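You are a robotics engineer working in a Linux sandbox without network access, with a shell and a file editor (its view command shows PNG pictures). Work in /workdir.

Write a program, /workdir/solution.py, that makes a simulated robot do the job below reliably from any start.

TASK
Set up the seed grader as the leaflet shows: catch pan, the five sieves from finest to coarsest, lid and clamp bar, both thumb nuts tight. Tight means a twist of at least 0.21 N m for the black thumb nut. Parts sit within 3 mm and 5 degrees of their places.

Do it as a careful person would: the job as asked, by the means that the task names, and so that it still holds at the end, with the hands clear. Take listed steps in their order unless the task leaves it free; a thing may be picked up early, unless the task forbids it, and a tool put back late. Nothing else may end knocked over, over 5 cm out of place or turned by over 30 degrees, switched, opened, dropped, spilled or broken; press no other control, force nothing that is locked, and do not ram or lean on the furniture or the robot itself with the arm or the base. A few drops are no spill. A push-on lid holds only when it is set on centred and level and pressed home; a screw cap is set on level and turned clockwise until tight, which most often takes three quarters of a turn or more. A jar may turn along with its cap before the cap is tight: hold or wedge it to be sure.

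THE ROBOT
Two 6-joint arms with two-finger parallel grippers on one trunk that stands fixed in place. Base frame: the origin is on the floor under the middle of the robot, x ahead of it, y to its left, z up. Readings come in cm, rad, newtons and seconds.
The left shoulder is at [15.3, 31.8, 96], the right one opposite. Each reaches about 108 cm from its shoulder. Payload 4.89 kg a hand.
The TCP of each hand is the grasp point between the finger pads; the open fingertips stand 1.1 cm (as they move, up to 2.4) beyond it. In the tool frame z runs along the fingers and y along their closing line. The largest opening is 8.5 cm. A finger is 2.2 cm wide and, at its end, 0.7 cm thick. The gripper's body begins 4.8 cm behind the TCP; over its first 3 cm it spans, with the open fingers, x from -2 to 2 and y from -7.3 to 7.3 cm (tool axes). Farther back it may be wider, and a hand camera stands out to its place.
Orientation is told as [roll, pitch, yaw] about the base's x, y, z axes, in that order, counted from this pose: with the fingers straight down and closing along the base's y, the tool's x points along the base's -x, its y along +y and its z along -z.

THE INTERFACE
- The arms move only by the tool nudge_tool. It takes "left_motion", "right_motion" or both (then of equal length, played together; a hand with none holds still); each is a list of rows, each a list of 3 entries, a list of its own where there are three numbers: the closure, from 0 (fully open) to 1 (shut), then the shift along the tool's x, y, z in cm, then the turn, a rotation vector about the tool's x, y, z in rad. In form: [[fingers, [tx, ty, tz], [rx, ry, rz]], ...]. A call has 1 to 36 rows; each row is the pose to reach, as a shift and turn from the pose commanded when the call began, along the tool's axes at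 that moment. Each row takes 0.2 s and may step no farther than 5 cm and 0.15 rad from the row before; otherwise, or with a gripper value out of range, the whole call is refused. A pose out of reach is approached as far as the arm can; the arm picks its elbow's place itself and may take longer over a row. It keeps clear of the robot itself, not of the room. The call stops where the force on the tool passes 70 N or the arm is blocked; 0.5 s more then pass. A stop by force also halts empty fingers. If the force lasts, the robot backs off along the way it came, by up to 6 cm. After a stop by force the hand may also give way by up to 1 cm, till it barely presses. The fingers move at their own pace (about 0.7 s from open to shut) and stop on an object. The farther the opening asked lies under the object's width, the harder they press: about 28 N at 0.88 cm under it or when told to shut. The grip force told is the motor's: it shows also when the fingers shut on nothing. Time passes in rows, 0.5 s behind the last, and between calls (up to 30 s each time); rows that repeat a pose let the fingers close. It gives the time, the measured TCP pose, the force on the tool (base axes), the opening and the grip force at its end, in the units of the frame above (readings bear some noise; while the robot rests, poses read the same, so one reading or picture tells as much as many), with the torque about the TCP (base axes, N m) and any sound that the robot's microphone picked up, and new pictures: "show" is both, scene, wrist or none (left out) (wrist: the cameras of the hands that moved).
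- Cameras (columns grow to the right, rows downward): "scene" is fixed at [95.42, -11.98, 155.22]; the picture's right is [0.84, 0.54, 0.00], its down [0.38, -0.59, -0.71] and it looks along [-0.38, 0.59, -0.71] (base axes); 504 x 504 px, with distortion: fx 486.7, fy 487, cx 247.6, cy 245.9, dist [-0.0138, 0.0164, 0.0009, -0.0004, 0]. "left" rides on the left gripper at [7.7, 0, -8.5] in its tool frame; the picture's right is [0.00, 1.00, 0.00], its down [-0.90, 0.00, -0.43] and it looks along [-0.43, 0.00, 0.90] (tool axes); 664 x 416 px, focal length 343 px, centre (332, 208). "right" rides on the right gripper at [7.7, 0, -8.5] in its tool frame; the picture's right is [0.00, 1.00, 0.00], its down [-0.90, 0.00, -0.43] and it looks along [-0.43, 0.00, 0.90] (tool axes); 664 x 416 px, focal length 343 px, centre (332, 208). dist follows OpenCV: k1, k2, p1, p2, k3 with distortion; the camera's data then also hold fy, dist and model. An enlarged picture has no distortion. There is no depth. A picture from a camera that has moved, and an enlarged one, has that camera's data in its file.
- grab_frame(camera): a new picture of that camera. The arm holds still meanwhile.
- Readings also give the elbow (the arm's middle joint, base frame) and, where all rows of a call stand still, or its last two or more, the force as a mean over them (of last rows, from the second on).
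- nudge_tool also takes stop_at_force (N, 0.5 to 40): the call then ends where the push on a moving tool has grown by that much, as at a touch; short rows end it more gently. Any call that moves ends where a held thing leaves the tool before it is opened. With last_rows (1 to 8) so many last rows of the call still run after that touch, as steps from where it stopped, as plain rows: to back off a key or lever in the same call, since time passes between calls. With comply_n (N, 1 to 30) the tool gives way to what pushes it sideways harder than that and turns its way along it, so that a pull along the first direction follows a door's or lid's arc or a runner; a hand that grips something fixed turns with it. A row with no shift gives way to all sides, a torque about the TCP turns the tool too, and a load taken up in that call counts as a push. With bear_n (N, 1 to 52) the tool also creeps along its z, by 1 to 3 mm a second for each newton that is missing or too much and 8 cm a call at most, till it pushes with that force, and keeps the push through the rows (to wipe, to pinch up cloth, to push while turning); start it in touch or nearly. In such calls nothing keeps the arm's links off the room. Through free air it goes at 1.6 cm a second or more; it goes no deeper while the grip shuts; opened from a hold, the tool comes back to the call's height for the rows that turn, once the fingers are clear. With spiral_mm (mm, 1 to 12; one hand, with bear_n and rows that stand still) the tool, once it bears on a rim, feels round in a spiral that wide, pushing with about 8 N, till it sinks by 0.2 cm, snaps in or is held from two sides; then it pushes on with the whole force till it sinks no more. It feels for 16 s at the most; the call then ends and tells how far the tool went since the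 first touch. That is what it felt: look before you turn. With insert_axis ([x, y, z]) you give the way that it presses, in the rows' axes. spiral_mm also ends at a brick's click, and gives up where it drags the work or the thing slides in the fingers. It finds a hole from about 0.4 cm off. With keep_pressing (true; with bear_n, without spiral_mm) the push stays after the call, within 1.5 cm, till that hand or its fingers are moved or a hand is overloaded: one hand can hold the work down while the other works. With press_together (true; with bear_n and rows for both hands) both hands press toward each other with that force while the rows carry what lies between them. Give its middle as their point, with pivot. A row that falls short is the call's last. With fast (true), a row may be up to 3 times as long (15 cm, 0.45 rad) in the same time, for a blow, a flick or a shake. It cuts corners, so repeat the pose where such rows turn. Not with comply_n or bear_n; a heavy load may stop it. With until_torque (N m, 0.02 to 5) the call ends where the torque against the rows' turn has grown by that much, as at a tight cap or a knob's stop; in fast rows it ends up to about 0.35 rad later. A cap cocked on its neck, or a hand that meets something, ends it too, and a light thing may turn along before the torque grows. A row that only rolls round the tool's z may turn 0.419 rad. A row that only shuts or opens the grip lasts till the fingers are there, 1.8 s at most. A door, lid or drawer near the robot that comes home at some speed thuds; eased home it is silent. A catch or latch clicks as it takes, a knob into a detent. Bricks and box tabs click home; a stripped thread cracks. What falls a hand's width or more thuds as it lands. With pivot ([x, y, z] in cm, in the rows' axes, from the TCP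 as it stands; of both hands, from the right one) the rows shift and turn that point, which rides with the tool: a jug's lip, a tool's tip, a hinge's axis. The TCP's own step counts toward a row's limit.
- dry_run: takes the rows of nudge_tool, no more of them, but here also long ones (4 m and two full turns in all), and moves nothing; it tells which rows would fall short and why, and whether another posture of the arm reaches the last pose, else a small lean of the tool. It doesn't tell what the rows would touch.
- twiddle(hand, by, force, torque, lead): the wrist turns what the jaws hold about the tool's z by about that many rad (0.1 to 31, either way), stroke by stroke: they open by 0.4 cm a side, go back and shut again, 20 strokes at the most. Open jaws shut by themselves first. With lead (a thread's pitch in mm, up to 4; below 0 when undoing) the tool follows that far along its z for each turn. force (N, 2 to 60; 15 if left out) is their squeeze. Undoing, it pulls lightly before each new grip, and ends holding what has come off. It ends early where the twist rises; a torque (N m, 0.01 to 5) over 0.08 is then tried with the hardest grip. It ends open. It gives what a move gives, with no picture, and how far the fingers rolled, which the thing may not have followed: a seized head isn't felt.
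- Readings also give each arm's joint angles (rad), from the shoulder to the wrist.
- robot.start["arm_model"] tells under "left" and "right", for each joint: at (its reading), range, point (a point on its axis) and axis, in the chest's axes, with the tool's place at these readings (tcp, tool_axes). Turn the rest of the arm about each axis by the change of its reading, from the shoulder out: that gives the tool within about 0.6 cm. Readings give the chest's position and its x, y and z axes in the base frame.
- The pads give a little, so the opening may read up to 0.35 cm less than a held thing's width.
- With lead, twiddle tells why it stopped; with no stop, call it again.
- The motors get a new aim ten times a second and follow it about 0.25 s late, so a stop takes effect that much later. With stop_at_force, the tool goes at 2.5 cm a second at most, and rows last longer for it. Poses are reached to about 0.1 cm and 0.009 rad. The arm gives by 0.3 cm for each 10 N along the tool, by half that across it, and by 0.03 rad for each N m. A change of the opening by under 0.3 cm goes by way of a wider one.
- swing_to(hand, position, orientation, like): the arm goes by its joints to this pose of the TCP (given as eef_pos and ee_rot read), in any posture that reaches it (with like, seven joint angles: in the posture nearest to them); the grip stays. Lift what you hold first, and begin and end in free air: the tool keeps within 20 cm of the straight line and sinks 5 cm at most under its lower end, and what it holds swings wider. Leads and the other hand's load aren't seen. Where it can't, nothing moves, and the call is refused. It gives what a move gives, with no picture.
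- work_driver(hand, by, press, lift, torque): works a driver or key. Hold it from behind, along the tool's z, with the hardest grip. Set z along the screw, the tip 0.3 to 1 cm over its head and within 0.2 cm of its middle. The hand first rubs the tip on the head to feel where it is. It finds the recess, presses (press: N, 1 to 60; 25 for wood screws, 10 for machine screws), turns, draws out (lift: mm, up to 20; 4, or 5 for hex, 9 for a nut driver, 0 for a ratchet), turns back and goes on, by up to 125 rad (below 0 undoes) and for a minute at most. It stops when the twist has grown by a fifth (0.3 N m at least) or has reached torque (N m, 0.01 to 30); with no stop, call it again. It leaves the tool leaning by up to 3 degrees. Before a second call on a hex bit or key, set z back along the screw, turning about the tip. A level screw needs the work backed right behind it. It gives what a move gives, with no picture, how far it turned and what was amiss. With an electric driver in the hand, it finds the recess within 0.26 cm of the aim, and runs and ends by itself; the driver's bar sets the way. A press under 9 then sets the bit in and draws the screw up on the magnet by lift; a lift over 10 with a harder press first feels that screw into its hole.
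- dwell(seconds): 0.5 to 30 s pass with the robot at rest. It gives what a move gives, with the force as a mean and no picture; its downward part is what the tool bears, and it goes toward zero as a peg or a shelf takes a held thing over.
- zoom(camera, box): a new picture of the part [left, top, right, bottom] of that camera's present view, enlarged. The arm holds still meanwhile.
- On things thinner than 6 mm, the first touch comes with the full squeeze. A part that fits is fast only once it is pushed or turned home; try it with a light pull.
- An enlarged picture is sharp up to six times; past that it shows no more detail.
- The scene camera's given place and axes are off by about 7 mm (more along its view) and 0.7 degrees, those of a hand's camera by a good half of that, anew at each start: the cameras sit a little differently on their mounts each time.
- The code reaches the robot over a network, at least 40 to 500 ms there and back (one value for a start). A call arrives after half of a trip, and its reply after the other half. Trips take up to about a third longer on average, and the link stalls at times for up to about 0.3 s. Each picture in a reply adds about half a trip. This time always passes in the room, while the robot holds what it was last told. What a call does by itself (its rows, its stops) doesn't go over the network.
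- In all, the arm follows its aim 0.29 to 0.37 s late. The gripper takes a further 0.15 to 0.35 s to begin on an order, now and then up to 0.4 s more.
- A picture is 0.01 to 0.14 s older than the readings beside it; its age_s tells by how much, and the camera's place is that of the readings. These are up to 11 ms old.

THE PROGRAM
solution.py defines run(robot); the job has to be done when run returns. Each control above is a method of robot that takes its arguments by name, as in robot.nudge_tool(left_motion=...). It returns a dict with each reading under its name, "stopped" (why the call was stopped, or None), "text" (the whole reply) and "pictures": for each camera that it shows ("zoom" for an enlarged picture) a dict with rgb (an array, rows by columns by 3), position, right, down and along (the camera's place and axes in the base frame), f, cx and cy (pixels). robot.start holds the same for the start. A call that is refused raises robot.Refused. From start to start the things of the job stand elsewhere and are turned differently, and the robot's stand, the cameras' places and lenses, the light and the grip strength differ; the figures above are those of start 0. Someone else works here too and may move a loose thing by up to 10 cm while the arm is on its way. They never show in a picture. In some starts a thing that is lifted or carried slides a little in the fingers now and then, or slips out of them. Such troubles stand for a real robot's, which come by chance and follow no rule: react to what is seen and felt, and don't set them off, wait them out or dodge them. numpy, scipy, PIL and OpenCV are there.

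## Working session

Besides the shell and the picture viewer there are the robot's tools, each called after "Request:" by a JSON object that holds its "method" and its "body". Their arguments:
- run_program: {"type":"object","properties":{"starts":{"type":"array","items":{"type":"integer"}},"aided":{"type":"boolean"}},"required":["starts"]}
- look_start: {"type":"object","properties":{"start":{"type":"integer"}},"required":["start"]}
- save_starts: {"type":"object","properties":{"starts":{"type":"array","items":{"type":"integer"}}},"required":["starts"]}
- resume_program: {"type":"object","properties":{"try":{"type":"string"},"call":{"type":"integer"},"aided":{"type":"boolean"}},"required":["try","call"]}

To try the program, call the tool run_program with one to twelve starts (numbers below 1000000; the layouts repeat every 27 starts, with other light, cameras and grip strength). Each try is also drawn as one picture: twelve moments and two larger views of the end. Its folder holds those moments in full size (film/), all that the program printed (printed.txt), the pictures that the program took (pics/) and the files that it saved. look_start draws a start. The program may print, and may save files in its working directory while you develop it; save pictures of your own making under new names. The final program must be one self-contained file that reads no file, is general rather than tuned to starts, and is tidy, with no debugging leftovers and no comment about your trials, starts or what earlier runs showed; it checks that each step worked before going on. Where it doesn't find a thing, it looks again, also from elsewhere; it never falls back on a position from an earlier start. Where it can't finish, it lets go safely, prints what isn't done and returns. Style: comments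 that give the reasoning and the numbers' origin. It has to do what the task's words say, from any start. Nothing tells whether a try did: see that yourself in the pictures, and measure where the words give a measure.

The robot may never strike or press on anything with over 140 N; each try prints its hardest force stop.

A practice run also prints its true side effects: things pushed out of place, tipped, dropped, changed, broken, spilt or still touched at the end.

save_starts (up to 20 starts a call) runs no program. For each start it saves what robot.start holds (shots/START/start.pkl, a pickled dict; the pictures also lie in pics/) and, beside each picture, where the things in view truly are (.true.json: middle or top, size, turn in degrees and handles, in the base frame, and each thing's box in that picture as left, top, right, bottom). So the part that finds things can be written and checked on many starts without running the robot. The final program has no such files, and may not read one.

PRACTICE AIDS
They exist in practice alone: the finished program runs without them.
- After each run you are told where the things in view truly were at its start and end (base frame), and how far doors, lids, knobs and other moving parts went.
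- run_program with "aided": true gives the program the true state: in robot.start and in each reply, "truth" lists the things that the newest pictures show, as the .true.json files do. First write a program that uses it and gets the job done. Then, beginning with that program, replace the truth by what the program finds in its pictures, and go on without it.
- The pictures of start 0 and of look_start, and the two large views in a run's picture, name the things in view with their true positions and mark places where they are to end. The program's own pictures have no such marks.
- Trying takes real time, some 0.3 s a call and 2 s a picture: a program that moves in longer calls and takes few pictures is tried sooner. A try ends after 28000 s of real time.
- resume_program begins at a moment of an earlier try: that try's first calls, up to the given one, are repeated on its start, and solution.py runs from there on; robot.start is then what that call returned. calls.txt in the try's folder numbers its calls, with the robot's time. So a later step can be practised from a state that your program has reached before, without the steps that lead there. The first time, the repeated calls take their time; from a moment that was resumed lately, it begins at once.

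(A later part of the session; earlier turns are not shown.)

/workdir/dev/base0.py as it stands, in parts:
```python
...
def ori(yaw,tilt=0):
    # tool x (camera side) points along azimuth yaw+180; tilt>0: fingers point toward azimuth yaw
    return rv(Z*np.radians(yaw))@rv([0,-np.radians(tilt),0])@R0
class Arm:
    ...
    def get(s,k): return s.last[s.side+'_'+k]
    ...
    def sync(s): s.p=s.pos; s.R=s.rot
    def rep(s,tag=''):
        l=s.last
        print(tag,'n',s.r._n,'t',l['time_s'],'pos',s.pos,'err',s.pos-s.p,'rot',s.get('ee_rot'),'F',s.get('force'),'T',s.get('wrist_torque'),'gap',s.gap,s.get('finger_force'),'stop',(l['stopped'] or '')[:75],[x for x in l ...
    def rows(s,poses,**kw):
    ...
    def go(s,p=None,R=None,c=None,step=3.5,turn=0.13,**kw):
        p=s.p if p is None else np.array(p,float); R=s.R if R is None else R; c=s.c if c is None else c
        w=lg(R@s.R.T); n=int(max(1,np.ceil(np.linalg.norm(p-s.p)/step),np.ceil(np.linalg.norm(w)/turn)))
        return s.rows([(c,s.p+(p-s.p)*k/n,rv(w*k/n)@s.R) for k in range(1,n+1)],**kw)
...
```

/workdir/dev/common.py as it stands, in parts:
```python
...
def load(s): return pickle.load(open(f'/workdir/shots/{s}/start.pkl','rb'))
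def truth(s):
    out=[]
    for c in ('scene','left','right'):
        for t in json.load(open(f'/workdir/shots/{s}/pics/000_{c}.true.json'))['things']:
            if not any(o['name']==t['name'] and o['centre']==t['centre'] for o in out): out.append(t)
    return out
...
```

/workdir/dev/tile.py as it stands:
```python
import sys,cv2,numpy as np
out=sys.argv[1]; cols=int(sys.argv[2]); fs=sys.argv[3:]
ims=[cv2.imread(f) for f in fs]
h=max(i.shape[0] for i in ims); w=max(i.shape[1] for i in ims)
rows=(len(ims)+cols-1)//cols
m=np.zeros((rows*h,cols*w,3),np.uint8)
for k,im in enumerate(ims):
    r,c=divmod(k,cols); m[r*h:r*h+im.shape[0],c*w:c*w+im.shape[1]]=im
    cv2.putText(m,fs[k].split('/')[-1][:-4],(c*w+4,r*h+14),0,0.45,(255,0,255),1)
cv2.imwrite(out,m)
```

```bash
cd /workdir; sed 's/stopped in row/sr/; s/(left hand): the force on the tool//' runs/007_start2/printed.txt | cut -c1-215 | head -28; cd runs/007_start2/pics;  python3 ../../../dev/tile.py ../../../dev/t.png 3 $(ls *zoom.png | head -4)
```

```text
grip pan n 9 t 13.3 pos [48.59 67.75 76.63] err [-0.01 -0.05  0.03] rot [0.004, 0.005, 1.047] F [-0.6, 0.7, 0.8] T [0.01, -0.01, 0.03] gap 7.8 34.4 stop  []
touch n 16 t 24.5 pos [62.13 50.38 81.35] err [0. 0. 0.] rot [0.007, 0.0, 0.238] F [-1.2, -0.8, -0.6] T [-0.01, -0.01, 0.03] gap 7.8 34.4 stop sr 7  changed by as much as w []
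    [('catch ', [62.1, 50.4, 80.3], -111.0, 0)]
press n 17 t 27.8 pos [62.15 50.38 80.97] err [0. 0. 0.] rot [0.007, 0.0, 0.238] F [0.6, -0.5, 0.8] T [0.03, -0.03, -0.02] gap 7.8 33.8 stop sr 14  changed by as much as  []
    [('catch ', [62.1, 50.4, 80.0], -111.0, 0)]
[78.4, 81.6]
grip blue n 26 t 43.4 pos [68.57 63.88 77.84] err [0.13 0.15 0.  ] rot [-0.009, -0.03, 1.056] F [-0.2, -0.8, 0.7] T [-0.01, 0.01, 0.01] gap 7.77 34.4 stop  ['the left forearm leant on something, up to 42 N', 'hardes
touch n 36 t 61.2 pos [62.24 50.42 84.6 ] err [0. 0. 0.] rot [-0.002, 0.0, 0.247] F [-0.4, -0.8, 0.0] T [-0.01, 0.01, -0.03] gap 7.78 34.6 stop sr 6  changed by as much as w ['hardest press of base, trunk or arm so 
    [('blue s', [61.6, 50.3, 83.0], 82.0, 13)]
press n 37 t 64.2 pos [62.27 50.44 84.56] err [0. 0. 0.] rot [-0.002, 0.0, 0.247] F [-0.3, -0.4, 1.0] T [0.01, -0.02, -0.02] gap 7.78 34.6 stop sr 12  changed by as much as  ['hardest press of base, trunk or arm so 
    [('blue s', [61.6, 50.3, 83.0], 82.0, 13)]
[80.3, 85.6]
grip green n 46 t 80.7 pos [44.91 81.62 76.71] err [ 0.01 -0.08  0.11] rot [-0.002, -0.002, 1.047] F [-0.7, -0.1, 0.0] T [-0.01, 0.0, 0.0] gap 7.79 34.8 stop  ['hardest press of base, trunk or arm so far: 80 N']
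touch n 53 t 93.8 pos [62.04 50.39 86.99] err [0. 0. 0.] rot [-0.003, -0.003, 0.243] F [-0.1, 0.7, 1.2] T [0.01, 0.06, 0.02] gap 7.79 34.5 stop sr 15  changed by as much as  ['hardest press of base, trunk or arm so 
    [('green ', [62.1, 50.4, 85.9], -24.0, 0)]
press n 54 t 97.8 pos [62.14 50.39 86.56] err [0. 0. 0.] rot [-0.003, -0.01, 0.243] F [0.5, 0.6, 2.4] T [-0.03, 0.0, 0.0] gap 7.79 34.4 stop sr 15  changed by as much as  ['hardest press of base, trunk or arm so far
    [('green ', [62.2, 50.4, 85.5], -24.0, 7)]
[83.2, 87.8]
grip yellow n 63 t 112.7 pos [83.48 32.45 80.51] err [ 0.   -0.01 -0.01] rot [-0.026, -0.019, 1.051] F [-0.4, 0.8, 0.5] T [0.0, -0.01, 0.02] gap 6.94 0.1 stop  ['hardest press of base, trunk or arm so far: 80 N']
touch n 70 t 126.1 pos [62.11 50.37 88.87] err [0. 0. 0.] rot [0.0, 0.0, 0.248] F [1.0, 0.1, 0.2] T [0.01, 0.0, 0.03] gap 6.97 0.0 stop sr 19  changed by as much as  ['hardest press of base, trunk or arm so far: 80 
    [('yellow', [89.1, 26.9, 75.6], 50.0, 0)]
press n 71 t 129.2 pos [62.16 50.39 88.85] err [0. 0. 0.] rot [0.0, 0.002, 0.248] F [0.4, -0.5, 4.9] T [0.03, 0.04, 0.03] gap 6.92 0.9 stop sr 12  changed by as much as  ['hardest press of base, trunk or arm so far:
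    [('yellow', [89.1, 26.9, 75.6], 50.0, 0)]
[74.0, 77.2]
grip orange s n 80 t 144.5 pos [61.79 71.62 76.6 ] err [-0.01  0.02  0.  ] rot [0.0, -0.005, 1.051] F [-0.3, 0.0, 0.3] T [-0.02, 0.0, 0.0] gap 7.76 33.8 stop  ['hardest press of base, trunk or arm so far: 80 N']
touch n 87 t 155.7 pos [62.96 50.62 85.92] err [0. 0. 0.] rot [-0.002, -0.037, 0.248] F [-2.0, -2.5, 6.9] T [-0.07, 0.05, 0.01] gap 8.34 32.8 stop sr 3  changed by as much as w ['hardest press of base, trunk or arm 
    [('orange', [63.0, 50.6, 88.0], -104.0, 11)]
press n 88 t 158.4 pos [62.95 50.63 85.96] err [0. 0. 0.] rot [-0.003, -0.037, 0.246] F [-2.1, -3.5, 6.1] T [-0.07, 0.03, -0.02] gap 8.34 33.1 stop sr 10  changed by as much as  ['hardest press of base, trunk or arm
```

View /workdir/dev/t.png

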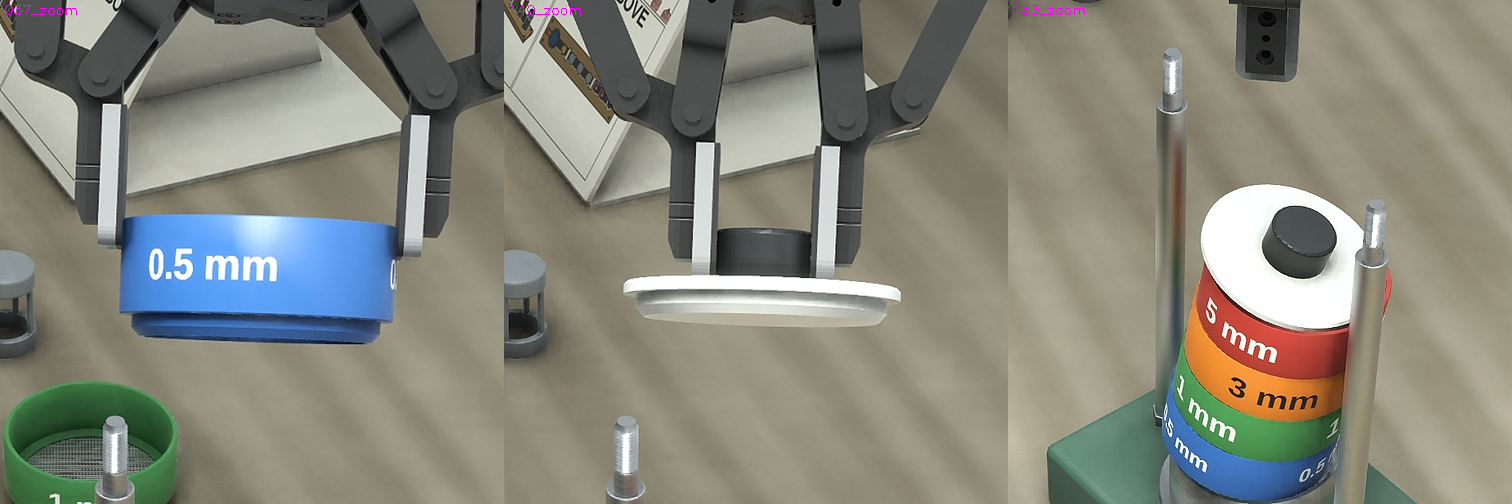

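```bash
cd /workdir; mkdir -p src; cat > src/10_head.py <<'E'
"""Sets up the seed grader: catch pan, five sieves, lid, clamp bar and two thumb nuts.

Lengths are in cm, angles in rad, forces in N.  A pose is [x, y, z, roll, pitch, yaw] of the
TCP, as the robot reads it.  Pitch leans the hand about the fingers' closing line, so the pads
stay upright and a part can be held level by a leaning hand.  That matters, because the stand
is often too far away for a hand that points straight down.
"""
from collections import namedtuple
from functools import lru_cache

import cv2
import numpy as np
from scipy.ndimage import map_coordinates
from scipy.optimize import least_squares
from scipy.sparse.csgraph import dijkstra
from scipy.spatial.transform import Rotation

# ------------------------------------------------------------------------------------------
# The grader's sizes, measured in enlarged pictures and by touch
# ------------------------------------------------------------------------------------------
TABLE = 74.0                    # height of the bench top
BASE_HALF = (8.5, 5.75)         # the stand's base, along and across the line of its rods
BASE_TOP = TABLE + 4.4
RING_TOP = BASE_TOP + 0.4       # the ring that takes the pan's foot
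RING_RADII = (3.7, 4.38)
ROD_OFFSET = 6.2                # from the stand's middle; the bar's holes match
ROD_RADIUS = 0.6
ROD_TOP = TABLE + 25.2
BAR_HALF = (7.8, 1.3)

# radius: half the outline; width: where it is gripped; low: the pads stay this far above the
# part's underside, clear of the bench, of the rim it nests in, or of the lid's plate.
Shape = namedtuple('Shape', 'radius height width low')
DISH = Shape(3.9, 3.2, 7.8, 0.95)
LID = Shape(3.9, 2.4, 2.7, 1.1)
BAR = Shape(7.9, 1.2, 2.6, 0.2)
NUT = Shape(1.6, 1.9, 3.2, 0.5)

UP = np.array([0.0, 0.0, 1.0])


class Trouble(Exception):
    """A step did not work out; the message says what was seen or felt."""


def heading(angle):
    """Level unit vector(s) at that angle from the base's x."""
    angle = np.asarray(angle, float)
    return np.stack([np.cos(angle), np.sin(angle), np.zeros_like(angle)], -1)


def wrap(angle, period=2 * np.pi):
    return (angle + period / 2) % period - period / 2


def norm(v):
    return np.linalg.norm(v, axis=-1)


def unit(v):
    return v / np.maximum(norm(v), 1e-9)[..., None]


def dot(a, b):
    return (a * b).sum(-1)


def turned(vector):
    return Rotation.from_rotvec(vector).as_matrix()


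def grid(*axes):
    """All combinations of the given values, one to a row."""
    return np.stack(np.meshgrid(*axes, indexing='ij'), -1).reshape(-1, len(axes)).astype(float)


E
cat > src/20_kin.py <<'E'
# ------------------------------------------------------------------------------------------
# The robot's shape and reach
# ------------------------------------------------------------------------------------------
# Link lengths as robot.start["arm_model"] gives them.
SIDES = {'left': 1.0, 'right': -1.0}
UPPER_ARM, FOREARM, WRIST_ASIDE, WRIST_LINK, WRIST_TO_TCP = 42.5, 39.2, 13.4, 10.0, 24.2
ROLL_LIMIT = 2.93               # the last joint stops at 3.05
SPARE_REACH = 0.6               # keeps the elbow bent by 0.24 rad, off its singular posture
FULL_GAP = 8.5
FINGERS_DOWN = np.diag([-1.0, 1.0, -1.0])


def shoulder(side):
    return np.array([6.0, 42.0 * SIDES[side], 96.0])


def tool_axes(poses):
    """The tool's x, y and z as columns."""
    return Rotation.from_euler('xyz', np.asarray(poses)[..., 3:]).as_matrix() @ FINGERS_DOWN


def shifted(poses, by):
    by = np.asarray(by, float)
    return np.asarray(poses, float) + np.concatenate([by, np.zeros_like(by)], -1)


Posture = namedtuple('Posture', 'spare roll yaw joints')


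def posture(side, poses):
    """Inverse kinematics with the elbow up and the wrist outward, as the arms stand at first.

    Gives the reach to spare, the last joint's angle, the yaw counted on the way that this
    joint can go, and the corners of the arm from the elbow to the tool's flange.
    """
    poses = np.atleast_2d(poses)
    sign, origin, axes = SIDES[side], shoulder(side), tool_axes(poses)
    tool_x, tool_z = axes[:, :, 0], axes[:, :, 2]
    wrist = poses[:, :3] - WRIST_TO_TCP * tool_z - origin
    pan = (np.arctan2(wrist[:, 1], wrist[:, 0])
           + sign * np.arcsin(np.minimum(WRIST_ASIDE / norm(wrist[:, :2]), 1.0)))
    ahead, aside = heading(pan), heading(pan + np.pi / 2)
    link = unit(np.cross(tool_z, aside))
    bend = wrist - WRIST_LINK * link
    out, up = dot(bend, ahead), bend[:, 2]
    span = np.hypot(out, up)
    rise = np.arctan2(up, out) + np.arccos(np.clip(
        (UPPER_ARM ** 2 + span ** 2 - FOREARM ** 2) / (2 * UPPER_ARM * span), -1, 1))
    elbow = UPPER_ARM * (np.cos(rise)[:, None] * ahead + np.sin(rise)[:, None] * UP)
    roll = np.arctan2(dot(np.cross(link, tool_x), tool_z), -dot(link, tool_x))
    # The joint housings stand out 2 cm beyond the points where their axes cross.
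    joints = np.stack([elbow, bend + sign * WRIST_ASIDE * aside,
                       bend + sign * (WRIST_ASIDE + 2) * aside, bend, bend - 2 * link,
                       wrist + link, wrist + 10 * tool_z], 1) + origin
    # Nearer than 22 cm to the shoulder's axis the hand would meet the upper arm.
    spare = np.minimum(UPPER_ARM + FOREARM - span, out - 22.0)
    return Posture(spare, roll, pan + roll + wrap(poses[:, 5] - pan - roll), joints)


def linkage_angle(gap):
    """The fingers swing on 5.75 cm links; this gives tips 1.1 to 2.4 cm beyond the TCP."""
    return np.arccos((gap / 2 - 0.57) / 5.75)


def fingertip(gap):
    return 5.75 * np.sin(linkage_angle(gap)) - 3.31


def balls(centres, radius):
    centres = np.reshape(centres, (-1, 3))
    return np.column_stack([centres, np.full(len(centres), radius)])


@lru_cache(maxsize=None)
def gripper_balls(gap):
    """The gripper as balls (x, y, z, radius) in the tool frame, drawn from its pictures."""
    y, tip, swing = gap / 2, fingertip(gap), linkage_angle(gap) - 1.005
    crank = (3.06 + 3.18 * np.cos(swing), -8.31 + 3.18 * np.sin(swing))
    members = [((y + 0.35, tip - 0.35), (y + 0.35, tip - 3.4), 0.75, 0.35),    # pad
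               ((y + 1.0, tip - 1.0), (y + 2.8, tip - 4.8), 0.4, 0.35),        # its back
               ((y + 2.55, tip - 5.05), crank, 0.8, 0.65),                     # outer link
               ((y + 0.75, tip - 4.4), (1.3, -7.7), 1.35, 0.65)]               # inner link
    parts = [balls(np.linspace((sx * x, sy * a[0], a[1]), (sx * x, sy * b[0], b[1]), 7), radius)
             for a, b, x, radius in members for sx in (-1, 1) for sy in (-1, 1)]
    parts += [balls(grid([0], [-3.6, -1.2, 1.2, 3.6], [-8.0]), 1.7),           # body
              balls(grid([0], [-1, 1], [-6.3]), 1.6),
              balls(grid([0], [0], [-10.8, -13.0]), 3.9),
              balls(grid([-4.5], [-0.9, 0.9], [-11.3, -10.1, -9.0]), 1.2),     # box on its back
              balls(grid([8.1], [-0.5, 0.5], [-9.9]), 1.9),                    # camera
              balls([(4.5, 0, -11.7), (6.0, 0, -11.0)], 1.1)]                  # its stalk
    return np.vstack(parts)


def robot_balls(side, poses, tool):
    """Centres (poses x balls x 3) and radii of an arm that carries the balls `tool`."""
    poses = np.atleast_2d(poses)
    joints = posture(side, poses).joints
    arm = np.concatenate([np.linspace(joints[:, i], joints[:, i + 1], count + 1, axis=1)[:, 1:]
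                          for i, count in enumerate((12, 1, 5, 1, 4, 3))], 1)
    hand = poses[:, None, :3] + tool[:, :3] @ tool_axes(poses).transpose(0, 2, 1)
    # The links are 4 to 4.4 cm in radius; the rest covers the arm model's 0.6 cm.
    radii = np.concatenate([np.full(arm.shape[1] - 3, 5.2), np.full(3, 4.2), tool[:, 3]])
    return np.concatenate([arm, hand], 1), radii


class Room:
    """What an arm has to keep clear of, as upright cylinders and boxes."""

    def __init__(self):
        self.cylinders, self.boxes = [], []

    def add_cylinder(self, at, radius, top, bottom=TABLE):
        self.cylinders.append((at[0], at[1], radius, top, bottom))

    def add_box(self, centre, axes, half):
        self.boxes.append(tuple(np.asarray(a, np.float32) for a in (centre, axes, half)))

    def add_block(self, at, yaw, half, top, bottom=TABLE):
        self.add_box((at[0], at[1], (top + bottom) / 2), turned(yaw * UP),
                     (*half, (top - bottom) / 2))

    def distance(self, points):
        """From each point to the nearest obstacle; 0 within one."""
        points = np.asarray(points, np.float32)
        x, y, z = np.moveaxis(points, -1, 0).copy()
        least = np.full(x.shape, 1e4, np.float32)
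        for cx, cy, radius, top, bottom in np.array(self.cylinders, np.float32):
            beside = np.maximum(np.sqrt((x - cx) ** 2 + (y - cy) ** 2) - radius, 0)
            beyond = np.maximum(np.maximum(z - top, bottom - z), 0)
            least = np.minimum(least, beside ** 2 + beyond ** 2)
        for centre, axes, half in self.boxes:
            least = np.minimum(least, sum(
                np.maximum(abs(x * a[0] + y * a[1] + z * a[2] - centre @ a) - h, 0) ** 2
                for a, h in zip(axes.T, half)))
        return np.sqrt(least)

    def clearance(self, side, poses, tool):
        """Free room round the arm at each pose; -9 where it can't take the pose."""
        poses = np.atleast_2d(poses)
        arm = posture(side, poses)
        can = (arm.spare > SPARE_REACH) & (abs(arm.roll) < ROLL_LIMIT)
        result = np.full(len(poses), -9.0)
        if can.any():
            centres, radii = robot_balls(side, poses[can], tool)
            # The bench's height is well known, so the fingertips may come close to it.
            over_bench = 10 * (centres[..., 2] - radii - TABLE)
            result[can] = np.minimum(self.distance(centres) - radii, over_bench).min(1)
        return result


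# ------------------------------------------------------------------------------------------
# Ways through the room
# ------------------------------------------------------------------------------------------
FREE = 1.5                      # clearance of quick moves; tighter places are crept through
POSE_WEIGHTS = np.array([1, 1, 1, 15, 15, 6.0])     # cm that a rad counts for in a way's length


def between(a, b, step, turn):
    """Poses from a (left out) to b, at most `step` and `turn` apart."""
    count = max(norm(b[:3] - a[:3]) / step, abs(b[3:] - a[3:]).sum() / turn, 1)
    return np.linspace(a, b, int(np.ceil(count)) + 1)[1:]


def way_out(clearance, pose):
    """The nearest pose in free air on a straight line that gets no tighter, or None."""
    here = clearance(pose)[0]
    if here >= FREE:
        return pose
    level = heading(np.arange(24) * np.pi / 12)
    directions = unit(np.vstack([UP, level + 2 * UP, level + UP, level]))
    least = min(here - 0.1, 0.8)
    for length in np.arange(0.75, 26, 0.75):
        poses = shifted(pose, length * directions)
        room = clearance(poses)
        if room.max() >= FREE + 0.2:
            return poses[room.argmax()]
        directions = directions[room >= least]
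        if not len(directions):
            break
    return None


def find_way(side, clearance, start, goal, toll):
    """Corners of a short free way between two poses in free air, or None.

    A lazy roadmap: the cheapest chain through some trial poses is checked, its first blocked
    leg is struck out, and so on.  `toll` gives the cost of a cm at each place.
    """
    random = np.random.default_rng(0)
    for count, spread in ((60, 7.0), (160, 14.0)):
        lifts = [shifted(end, up * UP + back * unit((shoulder(side) - end[:3]) * (1, 1, 0)))
                 for end in (start, goal) for up in (0, 4, 9, 16, 24) for back in (0, 8, 16)
                 if up or back]
        trials = start + random.random((count, 1)) * (goal - start)
        trials += random.normal(size=(count, 6)) * spread * (1, 1, 1, 0, 0.02, 0.03)
        trials = np.vstack([lifts, trials])
        nodes = np.vstack([start, goal, trials[clearance(trials) >= FREE + 0.5]])
        nodes[:, 5] = posture(side, nodes).yaw
        legs = nodes[None] - nodes[:, None]
        tolls = np.mean([toll(nodes[:, None, :3] + t * legs[..., :3]) for t in (0.2, 0.5, 0.8)], 0)
        cost = norm(legs * POSE_WEIGHTS) * tolls + 3.0
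        free = set()
        for _ in range(1200):
            total, before = dijkstra(cost, indices=0, return_predecessors=True)
            if not np.isfinite(total[1]):
                break
            chain = [1]
            while chain[0]:
                chain.insert(0, before[chain[0]])
            for a, b in zip(chain, chain[1:]):
                if (a, b) not in free:
                    if clearance(between(nodes[a], nodes[b], 1.5, 0.08)).min() < FREE - 0.1:
                        cost[a, b] = cost[b, a] = np.inf
                        break
                    free.add((a, b))
            else:
                return list(nodes[chain[1:]])
    return None


def grip_height(shape, pitch):
    """The TCP's height above a part's underside that puts the pads' lowest corner at `low`."""
    return shape.low + fingertip(shape.width) * np.cos(pitch) + 0.95 * abs(np.sin(pitch))


E
cat > dev/feas.py <<'E'
import sys; sys.path.insert(0,'/workdir/dev')
from common import *
exec(open('/workdir/src/10_head.py').read()+open('/workdir/src/20_kin.py').read())
import time
d=load(0)
for h in SIDES:
    p=posture(h,np.r_[d[h+'_eef_pos'],d[h+'_ee_rot']]); print(p.roll,p.joints[0,0],d[h+'_elbow'],d[h+'_joint angles'][-1])
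P=np.radians(np.arange(-45,51,5)); Y=np.radians(np.arange(0,360,4))
for s in range(27):
    t=truth(s); st=[x for x in t if x['name'].startswith('seed')][0]
    c=np.array(st['centre']); a=np.radians(st['yaw']); u=heading(a)
    room=Room(); room.add_block(c,a,BASE_HALF,BASE_TOP-0.5)
    for k in (1,-1): room.add_cylinder(c+k*6.2*u,0.6,ROD_TOP)
    out=f'{s:2d} '
    for z in (78.4,91.4):
      for h in SIDES:
        g=grid(P,Y); poses=np.c_[np.full(len(g),c[0]),np.full(len(g),c[1]),z+grip_height(DISH,g[:,0]),0*g[:,0],g]
        cl=np.minimum(room.clearance(h,poses,gripper_balls(8.5)),room.clearance(h,shifted(poses,3*UP),gripper_balls(8.5))).reshape(len(P),-1).max(1)
        out+=h[0]+' '+''.join('.' if v<0 else str(min(9,int(v*10))) for v in cl)+' '
    for h in SIDES:
        g=grid(P,[a,a+np.pi],[-3,0,3]); poses=np.c_[c[:2]+g[:,2:]*u[:2],99.6+grip_height(BAR,g[:,0]),0*g[:,0],g[:,:2]]
        cl=np.minimum(room.clearance(h,poses,gripper_balls(3.6)),room.clearance(h,shifted(poses,-3.1*UP),gripper_balls(3.6))).reshape(len(P),2,3).max(1)
        out+=' bar'+h[0]+' '+''.join('C' if v[1]>0.4 else 'o' if v.max()>0.4 else '.' for v in cl)
    print(out)
E
time python3 dev/feas.py
```

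```text
[-0.74053557] [ -5.27510635  31.69373974 135.65984085] [-4.96, 31.1, 135.51] -0.74
[-0.54741558] [ 21.14737845 -32.76684083 134.62066413] [20.95, -32.27, 134.63] 0.548
 0 l .......33533........ r .................... l ...3899999999963.... r ....................  barl CCCCCCCCCCCCCCCCCCCC barr ....................
 1 l .......2............ r .......15951........ l ...3899.....9963.... r ...389999.999963....  barl CCCCo.........oCCCCC barr C.................CC
 2 l .......37973........ r .................... l ...3899999999963.... r ....................  barl CCCCCCCCCCCCCCCCCCCC barr ....................
 3 l .......2...2........ r .......27972........ l ...3899.....9963.... r ...3899999999963....  barl Co...............oCC barr CCCCCCCCCCCCCCCCCCCC
 4 l .......2...2........ r .......24542........ l ...3899.....9763.... r ...3899999999963....  barl CCCCCo.......oCCCCCC barr CCCCCCCCCCCoo.......
 5 l .................... r .......36963........ l ...289.......952.... r ...3899999999963....  barl CCCo...........oCCCC barr CCCCCCCCCCCCCCCCCCCC
 6 l .................... r .......37973........ l ...03.........30.... r ...389999.999963....  barl .................... barr CCCCCCCo...oCCCCCCCC
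 7 l .......2............ r .......37973........ l ...3899.....9963.... r ...389999.999953....  barl CCCo...........oCCCC barr CCCCCCo.....oCCCCCCC
 8 l .................... r .......27972........ l ...256.......652.... r ...3899999999963....  barl o.................oC barr CCCCCCCCCoCCCCCCCCCC
 9 l .......26962........ r .......27972........ l ...38999...99963.... r ...3899999999963....  barl CCCCCo.......oCCCCCC barr CCCCCCCCCCCCCCCCCCCC
10 l .......2...0........ r .......16961........ l ...3896.....6963.... r ...38999...99963....  barl CCCo...........oCCCC barr CCCCo.........oCCCCC
11 l .......2............ r .......27972........ l ...3899.....9963.... r ...389999.999963....  barl CCCCCo.......oCCCCCC barr ....................
12 l .......36963........ r .................... l ...3899999999963.... r ....................  barl CCCCCCCCCCCCCCCCCCCC barr ....................
13 l .................... r .......25952........ l .................... r ...389995.599963....  barl .................... barr C.................CC
14 l .......2...1........ r .......37973........ l ...3899.....9963.... r ...3899999999963....  barl CCCo...........oCCCC barr CCCCCCCCCoCCCCCCCCCC
15 l .......37973........ r .................... l ...3899999999963.... r ....................  barl CCCCCCCCCCCCCCCCCCCC barr ....................
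16 l .................... r .......2...2........ l ...35.........53.... r ....463.....364.....  barl CCoo...........ooCCC barr ....................
17 l .......1...1........ r .......27772........ l ...389.......763.... r ...3899999999963....  barl CCCCCoo.....ooCCCCCC barr CCCCCCCCCCCCCCCCCCCC
18 l .................... r .......16.61........ l ...043.......340.... r ...38999...99963....  barl .................... barr CCCCCo.......oCCCCCC
19 l .......3............ r .......25952........ l ...289.......952.... r ...389999.999963....  barl CCCo...........oCCCC barr CCCo...........oCCCC
20 l .................... r .......15.51........ l ...0...........0.... r ...1699.....9961....  barl oo...............ooC barr ....................
21 l .......37773........ r .................... l ...3899999999963.... r ....................  barl CCCCCCCCCCCCCCCCCCCC barr ....................
22 l .......27972........ r .................... l ...3899999999963.... r ....................  barl CCCCCCCCCCCCCCCCCCCC barr ....................
23 l .......2...2........ r .......37973........ l ...3898.....8963.... r ...389999.999963....  barl CCo.............oCCC barr CCCCCCCo...oCCCCCCCC
24 l .......2............ r .......27972........ l ...389.......963.... r ...389999.999963....  barl CCCo...........oCCCC barr CCCCCCo.....oCCCCCCC
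25 l .................... r .......25552........ l .................... r ...3899999999963....  barl .................... barr CCCCCCCCCCo.........
26 l .......3............ r .......27972........ l ...389.......953.... r ...389999.999963....  barl CCCCoo.......ooCCCCC barr ....................
real	0m2.424s
user	0m2.206s
sys	0m0.289s
```

```bash
cd /workdir; cat > dev/feas2.py <<'E'
import sys; sys.path.insert(0,'/workdir/dev')
from common import *
exec(open('/workdir/src/10_head.py').read()+open('/workdir/src/20_kin.py').read())
P=np.radians(np.arange(-30,31,1)); Y=np.radians(np.arange(0,360,2))
for SPARE_REACH in (0.6,0.2):
 for s in (16,20,18,10,25,0):
    t=truth(s); st=[x for x in t if x['name'].startswith('seed')][0]
    c=np.array(st['centre']); a=np.radians(st['yaw']); u=heading(a)
    room=Room(); room.add_block(c,a,BASE_HALF,BASE_TOP-0.5)
    for k in (1,-1): room.add_cylinder(c+k*6.2*u,0.6,ROD_TOP-2.5); room.add_cylinder(c+k*6.2*u,0.4,ROD_TOP)
    out=f'{s:2d} '
    h='right' if s else 'left'
    for z in 78.4+2.6*np.arange(6):
        g=grid(P,Y); poses=np.c_[np.full(len(g),c[0]),np.full(len(g),c[1]),z+grip_height(DISH,g[:,0]),0*g[:,0],g]
        cl=np.minimum(room.clearance(h,poses,gripper_balls(8.5)),room.clearance(h,shifted(poses,2.5*UP),gripper_balls(8.5)))
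        i=cl.argmax(); out+=' | %.2f p%.0f y%.0f'%(cl[i],np.degrees(g[i,0]),np.degrees(wrap(g[i,1]-a)))
    print(out)
E
python3 dev/feas2.py
cat src/10_head.py src/20_kin.py dev/base0.py > solution.py; sed -i '/^def unit(v): v=/d' solution.py; cat >> solution.py <<'E'
def run(robot):
    A=Arm(robot,'right')
    A.go([80,-35,104]);
    for x in (88,89.5,90.2,90.6,90.9,91.2,91.5,90,88):
        A.sync(); A.go([x,-35,104],ori(0)); print(x,posture('right',np.array([x,-35,104,0,0,0])).spare,A.get('joint angles')[3]); A.rep()
E
```

```text
16  | 0.51 p-7 y-54 | 0.56 p-8 y-54 | 0.48 p-9 y-54 | 0.54 p-12 y-44 | 0.64 p-16 y-36 | 1.02 p-19 y-34
20  | 0.84 p-4 y-52 | 0.80 p-5 y-52 | 0.86 p-6 y-52 | 0.97 p-8 y-46 | 1.21 p-11 y-38 | 1.50 p-15 y-30
18  | 1.24 p-1 y130 | 1.16 p-2 y130 | 1.21 p-3 y132 | 1.41 p-4 y134 | 1.77 p-6 y142 | 2.64 p-10 y164
10  | 1.40 p0 y132 | 1.46 p0 y132 | 1.51 p-1 y134 | 1.51 p-3 y136 | 1.87 p-5 y142 | 2.74 p-9 y164
25  | 0.84 p-2 y44 | 1.46 p0 y-136 | 1.67 p0 y-134 | 1.76 p-1 y-136 | 1.87 p-5 y38 | 3.02 p-3 y-158
 0  | 0.80 p-2 y39 | 1.46 p0 y-137 | 1.67 p0 y-135 | 1.78 p0 y-135 | 1.87 p0 y137 | 3.04 p-4 y21
16  | 0.63 p-6 y-54 | 0.64 p-7 y-54 | 0.69 p-8 y-52 | 0.64 p-10 y-48 | 0.86 p-14 y-38 | 1.12 p-17 y-36
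20  | 0.97 p-3 y-52 | 0.92 p-4 y-52 | 0.98 p-5 y-50 | 1.07 p-7 y-46 | 1.42 p-9 y-40 | 1.67 p-14 y-28
18  | 1.40 p0 y132 | 1.31 p-1 y130 | 1.36 p-2 y132 | 1.51 p-3 y136 | 1.87 p-5 y142 | 2.74 p-9 y164
10  | 1.40 p0 y132 | 1.46 p0 y132 | 1.67 p0 y134 | 1.64 p-2 y136 | 1.87 p-5 y142 | 2.85 p-7 y162
25  | 0.84 p-2 y44 | 1.46 p0 y-136 | 1.67 p0 y-134 | 1.76 p-1 y-136 | 1.87 p-5 y38 | 3.02 p-3 y-158
 0  | 0.80 p-2 y39 | 1.46 p0 y-137 | 1.67 p0 y-135 | 1.78 p0 y-135 | 1.87 p0 y137 | 3.04 p-4 y21
```

Request:
{"method": "run_program", "body": {"starts": [16], "aided": true}}

```text
start 16: the program ran to its end; ended at 12 s after 10 calls; force stops 0; side effects: none; picture: runs/008_start16/film.png
truly, at the start (base frame, cm): seed grader stand middle [92.2, -5.1, 86.6], turned 108.0 degrees; catch pan middle [96.7, 22.9, 75.6], turned -21.0 degrees; blue sieve middle [90.8, -22.8, 75.6], turned -61.0 degrees; green sieve middle [83.8, 24.1, 75.6], turned -60.0 degrees; yellow sieve middle [92.7, -38.8, 75.6], turned 129.0 degrees; orange sieve middle [75.4, -0.1, 75.6], turned 70.0 degrees; red sieve middle [77.4, -16.7, 75.6], turned -93.0 degrees; white sieve lid middle [70.8, 12.3, 75.2], turned 134.0 degrees; clamp bar middle [64.3, -10.3, 74.6], turned -70.0 degrees; black thumb nut middle [72.3, -26.0, 74.9], turned 104.0 degrees; black thumb nut middle [71.7, -41.5, 74.9], turned 81.0 degrees
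truly, at the end (base frame, cm): seed grader stand middle [92.2, -5.1, 86.6], turned 108.0 degrees; catch pan middle [96.7, 22.9, 75.6], turned -21.0 degrees; blue sieve middle [90.8, -22.8, 75.6], turned -61.0 degrees; green sieve middle [83.8, 24.1, 75.6], turned -60.0 degrees; yellow sieve middle [92.7, -38.8, 75.6], turned 129.0 degrees; orange sieve middle [75.4, -0.1, 75.6], turned 70.0 degrees; red sieve middle [77.4, -16.7, 75.6], turned -93.0 degrees; white sieve lid middle [70.8, 12.3, 75.2], turned 134.0 degrees; clamp bar middle [64.3, -10.3, 74.6], turned -70.0 degrees; black thumb nut middle [72.3, -26.0, 74.9], turned 104.0 degrees; black thumb nut middle [71.7, -41.5, 74.9], turned 81.0 degrees; leaflet middle [114.0, -5.1, 87.3], turned -89.0 degrees
88 [3.557] 0.618
 n 3 t 3.8 pos [ 87.79 -35.37 103.7 ] err [-0.21 -0.37 -0.3 ] rot [0.0, 0.002, -0.002] F [1.0, 0.4, 0.2] T [-0.01, 0.01, 0.0] gap 8.53 0.1 stop  []
89.5 [2.175] 0.456
 n 4 t 4.8 pos [ 89.55 -35.   104.16] err [0.05 0.   0.16] rot [0.0, 0.0, 0.0] F [0.3, 0.1, 0.2] T [0.0, -0.02, 0.01] gap 8.53 0.1 stop  []
90.2 [1.528] 0.396
 n 5 t 5.8 pos [ 90.17 -35.   103.94] err [-0.03  0.   -0.06] rot [0.0, 0.0, -0.002] F [0.4, -0.9, 0.5] T [0.0, 0.01, 0.01] gap 8.53 0.1 stop  []
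90.6 [1.158] 0.335
 n 6 t 6.8 pos [ 90.62 -34.93 104.04] err [0.02 0.07 0.04] rot [0.0, -0.002, 0.007] F [0.7, 0.2, -0.4] T [-0.02, 0.0, 0.0] gap 8.53 0.0 stop  []
90.9 [0.881] 0.29
 n 7 t 7.8 pos [ 90.96 -34.99 104.02] err [0.06 0.01 0.02] rot [0.0, -0.002, 0.0] F [0.0, 0.3, -0.2] T [-0.04, -0.02, 0.01] gap 8.53 0.1 stop  []
91.2 [0.603] 0.255
 n 8 t 8.8 pos [ 91.15 -35.07 104.  ] err [-0.05 -0.07  0.  ] rot [0.0, -0.002, -0.002] F [0.1, 0.1, 0.3] T [-0.02, -0.02, -0.02] gap 8.53 0.0 stop  []
91.5 [0.325] 0.154
 n 9 t 9.8 pos [ 91.59 -35.07 104.07] err [ 0.09 -0.07  0.07] rot [0.0, -0.002, -0.002] F [-0.1, 0.6, -0.2] T [-0.04, -0.02, 0.01] gap 8.53 0.0 stop  []
90 [1.713] 0.417
 n 10 t 11.0 pos [ 89.94 -34.98 104.05] err [-0.06  0.02  0.05] rot [0.0, -0.002, -0.002] F [0.7, 0.1, 0.5] T [-0.01, -0.02, 0.02] gap 8.53 0.0 stop  []
88 [3.557] 0.583
 n 11 t 12.0 pos [ 88.09 -34.89 103.99] err [ 0.09  0.11 -0.01] rot [0.0, 0.002, 0.007] F [0.5, 0.0, 0.6] T [0.02, 0.0, 0.01] gap 8.53 0.1 stop  []
```

```bash
cd /workdir; cat dev/base0.py > solution.py; cat >> solution.py <<'E'
def run(robot):
    A=Arm(robot,'right')
    def e(t): print(t,A.pos-A.p,np.array(A.get('ee_rot'))*1000,A.get('force'),A.get('wrist_torque'),A.last['time_s'])
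    A.go([80,-35,104]); e('far')
    A.go(); e('still'); A.go(); e('still')
    for d in ([0,0,-.05],[0,0,-.05],[.05,0,0],[.05,0,0],[-.05,0,0],[0,.05,0],[0,-.05,0],[0,0,-.2],[0,0,-.2],[0,0,-.2],[0,0,-.2],[0,0,-1],[0,0,-1],[0,0,-1],[0,0,1],[0,0,-1],[0,0,1],[0,0,-1]):
        A.go(A.p+d); e(d)
    for i in range(3):
        A.go(A.p-0.3*Z,step=0.1,stop_at_force=3); e('guard')
    for i in range(4):
        A.last=robot.dwell(seconds=1); e('dwell')
    for i in range(3):
        A.rows([(0,A.p,A.R)]*6); e('rows')
    print(A.last['text'])
E
```

```text
(no output)
```

Request:
{"method": "run_program", "body": {"starts": [16], "aided": true}}

```text
start 16: the program ran to its end; ended at 40 s after 31 calls; force stops 0; side effects: none; picture: runs/009_start16/film.png
truly, at the start (base frame, cm): seed grader stand middle [92.2, -5.1, 86.6], turned 108.0 degrees; catch pan middle [96.7, 22.9, 75.6], turned -21.0 degrees; blue sieve middle [90.8, -22.8, 75.6], turned -61.0 degrees; green sieve middle [83.8, 24.1, 75.6], turned -60.0 degrees; yellow sieve middle [92.7, -38.8, 75.6], turned 129.0 degrees; orange sieve middle [75.4, -0.1, 75.6], turned 70.0 degrees; red sieve middle [77.4, -16.7, 75.6], turned -93.0 degrees; white sieve lid middle [70.8, 12.3, 75.2], turned 134.0 degrees; clamp bar middle [64.3, -10.3, 74.6], turned -70.0 degrees; black thumb nut middle [72.3, -26.0, 74.9], turned 104.0 degrees; black thumb nut middle [71.7, -41.5, 74.9], turned 81.0 degrees
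truly, at the end (base frame, cm): seed grader stand middle [92.2, -5.1, 86.6], turned 108.0 degrees; catch pan middle [96.7, 22.9, 75.6], turned -21.0 degrees; blue sieve middle [90.8, -22.8, 75.6], turned -61.0 degrees; green sieve middle [83.8, 24.1, 75.6], turned -60.0 degrees; yellow sieve middle [92.7, -38.8, 75.6], turned 129.0 degrees; orange sieve middle [75.4, -0.1, 75.6], turned 70.0 degrees; red sieve middle [77.4, -16.7, 75.6], turned -93.0 degrees; white sieve lid middle [70.8, 12.3, 75.2], turned 134.0 degrees; clamp bar middle [64.3, -10.3, 74.6], turned -70.0 degrees; black thumb nut middle [72.3, -26.0, 74.9], turned 104.0 degrees; black thumb nut middle [71.7, -41.5, 74.9], turned 81.0 degrees
16 -0.06] [ 0.  0. -2.] [-0.4, 0.7, -0.4] [0.01, -0.01, 0.0] 13.7
[0, 0, -0.2] [-0.01  0.19 -0.03] [ 0.  0. -2.] [0.2, 0.2, -1.0] [-0.01, 0.01, -0.01] 14.7
[0, 0, -0.2] [ 0.02  0.11 -0.03] [ 0.  0. -2.] [0.2, -0.9, 0.1] [0.03, -0.04, -0.02] 15.7
[0, 0, -1] [-0.03 -0.01  0.  ] [ 0.  0. -2.] [-0.1, -1.1, 0.6] [-0.01, -0.01, -0.01] 16.7
[0, 0, -1] [-0.16  0.04  0.  ] [ 0.  0. -2.] [0.4, -0.4, -0.2] [-0.03, 0.03, 0.02] 17.7
[0, 0, -1] [-0.05  0.08 -0.01] [ 0.  0. -2.] [1.0, -0.2, 0.4] [0.05, -0.01, 0.0] 18.8
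[0, 0, 1] [-0.02 -0.02 -0.05] [ 0. -2. -2.] [-0.6, 0.2, 0.1] [0.01, -0.02, -0.01] 19.8
[0, 0, -1] [-0.12  0.08 -0.07] [ 0.  0. -2.] [-0.2, 0.4, -0.3] [0.02, -0.01, -0.02] 20.8
[0, 0, 1] [-0.05  0.03 -0.12] [ 0. -2. -2.] [-0.1, 0.8, -1.3] [0.0, 0.02, 0.0] 21.8
[0, 0, -1] [-0.06  0.13 -0.13] [ 0.  0. -2.] [-0.7, 0.0, 0.0] [0.01, 0.01, 0.0] 22.8
guard [-0.05  0.07 -0.03] [ 0.  0. -2.] [-0.2, 0.0, -0.9] [-0.05, 0.01, 0.0] 24.2
guard [ 0.03  0.09 -0.06] [ 0.  0. -2.] [-0.4, 0.1, 0.4] [0.01, -0.01, -0.03] 25.6
guard [-0.03 -0.02  0.03] [ 0.  0. -2.] [0.6, 0.1, -0.3] [0.0, 0.01, 0.04] 27.0
dwell [-0.02 -0.02  0.02] [ 0.  0. -2.] [0.1, -0.1, -0.1] [0.0, 0.03, 0.04] 28.7
dwell [-0.02 -0.02  0.02] [ 0.  0. -2.] [0.1, 0.5, -0.8] [0.02, -0.03, 0.03] 30.4
dwell [-0.02 -0.02  0.02] [ 0.  0. -2.] [-0.1, 0.8, -0.3] [0.0, -0.01, 0.0] 32.1
dwell [-0.02 -0.02  0.02] [ 0.  0. -2.] [0.3, 0.1, 0.3] [0.0, 0.01, -0.02] 33.9
rows [-0.02 -0.02  0.02] [ 0.  0. -2.] [0.2, -0.1, -0.8] [0.02, 0.0, -0.02] 35.9
rows [-0.02 -0.02  0.02] [ 0.  0. -2.] [-1.2, 0.4, -0.5] [-0.01, 0.03, 0.04] 37.9
rows [-0.02 -0.02  0.02] [ 0.  0. -2.] [-0.2, 0.2, -0.2] [0.05, -0.03, -0.01] 39.9
time_s: 39.9
left_eef_pos: [55.36, 8.72, 104.84]
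left_ee_rot: [0.0, 0.0, 0.0]
left_force: [-0.3, 0.7, -1.2]
left_mean force: [-0.16, 0.05, 0.04]
left_wrist_torque: [-0.03, 0.01, 0.02]
left_finger_gap: 8.53
left_finger_force: 0.1
left_joint angles: [0.367, 0.23, 0.0, 1.555, 1.785, 1.571, 0.365]
left_elbow: [14.81, 37.85, 137.42]
right_eef_pos: [80.03, -35.02, 99.22]
right_ee_rot: [0.0, 0.0, -0.002]
right_force: [-0.2, 0.2, -0.2]
right_mean force: [0.16, -0.09, -0.25]
right_wrist_torque: [0.05, -0.03, -0.01]
right_finger_gap: 8.53
right_finger_force: 0.1
right_joint angles: [-0.087, 0.618, 0.0, 1.14, 1.758, 1.571, -0.086]
right_elbow: [30.62, -43.23, 130.76]
right joints allow a turn about the tool's z of: [3.142, -2.967]
chest position: [-0.0, -0.0, 95.99]
chest axes: [[1.0, 0.0, 0.0], [0.0, 1.0, 0.0], [0.0, 0.0, 1.0]]
```

```bash
cd /workdir; head -13 runs/009_start16/printed.txt | cut -c1-70
```

```text
far [-0.05  0.44  0.02] [0. 0. 0.] [-0.6, 1.1, 1.3] [0.01, 0.0, 0.0] 2
still [-0.04  0.45  0.02] [ 0.  0. -2.] [0.9, 0.4, 0.2] [0.03, 0.02, 0
still [-0.04  0.45  0.02] [ 0.  0. -2.] [0.3, 0.0, 0.1] [-0.03, -0.03,
[0, 0, -0.05] [-0.09  0.3  -0.03] [ 0.  0. -2.] [0.3, -0.9, 0.7] [0.0,
[0, 0, -0.05] [-0.06  0.22 -0.07] [ 0.  0. -2.] [0.2, 0.2, 0.2] [0.03,
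[0.05, 0, 0] [ 0.02  0.15 -0.05] [ 0.  0. -2.] [-0.1, 0.5, -0.2] [-0.0
[0.05, 0, 0] [-0.04  0.16 -0.05] [ 0.  0. -2.] [0.4, -0.2, 0.5] [-0.02
[-0.05, 0, 0] [-0.1   0.14 -0.06] [ 0.  0. -2.] [0.4, -1.0, 0.3] [-0.0
[0, 0.05, 0] [-0.1   0.09 -0.05] [ 0.  0. -2.] [0.3, 0.2, 0.3] [0.04, 
[0, -0.05, 0] [ 0.04  0.1  -0.02] [ 0.  0. -2.] [0.6, -0.2, -0.8] [0.0
[0, 0, -0.2] [-0.09  0.07 -0.05] [ 0.  0. -2.] [0.5, 0.6, 0.1] [0.03, 
[0, 0, -0.2] [-0.1   0.16 -0.06] [ 0.  0. -2.] [-0.4, 0.7, -0.4] [0.01
[0, 0, -0.2] [-0.01  0.19 -0.03] [ 0.  0. -2.] [0.2, 0.2, -1.0] [-0.01
```

```bash
cd /workdir; cat dev/base0.py > solution.py; cat >> solution.py <<'E'
def run(robot):
    A=Arm(robot,'right'); log=[]
    def e(t):
        p=A.last['pictures']['right']; log.append((t,A.p.copy(),A.pos,A.get('ee_rot'),A.get('joint angles'),{k:v for k,v in p.items()}))
    A.go([77.4,-16.7,100]); A.go([77.4,-16.7,82],show='wrist'); e('far')
    A.go(show='wrist'); e('still')
    for d in ([.05,0,0],[.05,0,0],[-.05,0,0],[0,.05,0],[0,-.05,0],[0,.2,0],[0,-.2,0],[.2,0,0],[-.2,0,0],[.02,0,0],[.02,0,0],[0,.02,0],[0,.02,0]):
        A.go(A.p+d,show='wrist'); e(d)
    for st in (3.5,2,1):
        A.go(A.p+[0,-14,0]); A.go(A.p+[0,14,0],step=st,show='wrist'); e(('y',st))
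        A.go(show='wrist'); e('still')
    A.go(A.p+[0,-14,0]); p=A.p
    A.rows([(0,p+[0,14*(1-np.cos(np.pi*k/9))/2,0],A.R) for k in range(1,10)],show='wrist'); e('ease')
    A.go(show='wrist'); e('still')
    pickle.dump(log,open('log.pkl','wb'))
E
```

```text
(no output)
```

Request:
{"method": "run_program", "body": {"starts": [16], "aided": true}}

```text
start 16: the program ran to its end; ended at 42 s after 28 calls; force stops 0; side effects: none; picture: runs/010_start16/film.png
truly, at the start (base frame, cm): seed grader stand middle [92.2, -5.1, 86.6], turned 108.0 degrees; catch pan middle [96.7, 22.9, 75.6], turned -21.0 degrees; blue sieve middle [90.8, -22.8, 75.6], turned -61.0 degrees; green sieve middle [83.8, 24.1, 75.6], turned -60.0 degrees; yellow sieve middle [92.7, -38.8, 75.6], turned 129.0 degrees; orange sieve middle [75.4, -0.1, 75.6], turned 70.0 degrees; red sieve middle [77.4, -16.7, 75.6], turned -93.0 degrees; white sieve lid middle [70.8, 12.3, 75.2], turned 134.0 degrees; clamp bar middle [64.3, -10.3, 74.6], turned -70.0 degrees; black thumb nut middle [72.3, -26.0, 74.9], turned 104.0 degrees; black thumb nut middle [71.7, -41.5, 74.9], turned 81.0 degrees
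truly, at the end (base frame, cm): seed grader stand middle [92.2, -5.1, 86.6], turned 108.0 degrees; catch pan middle [96.7, 22.9, 75.6], turned -21.0 degrees; blue sieve middle [90.8, -22.8, 75.6], turned -61.0 degrees; green sieve middle [83.8, 24.1, 75.6], turned -60.0 degrees; yellow sieve middle [92.7, -38.8, 75.6], turned 129.0 degrees; orange sieve middle [75.4, -0.1, 75.6], turned 70.0 degrees; red sieve middle [77.4, -16.7, 75.6], turned -93.0 degrees; white sieve lid middle [70.8, 12.3, 75.2], turned 134.0 degrees; clamp bar middle [64.3, -10.3, 74.6], turned -70.0 degrees; black thumb nut middle [72.3, -26.0, 74.9], turned 104.0 degrees; black thumb nut middle [71.7, -41.5, 74.9], turned 81.0 degrees; leaflet middle [114.0, -5.1, 87.3], turned -89.0 degrees
```

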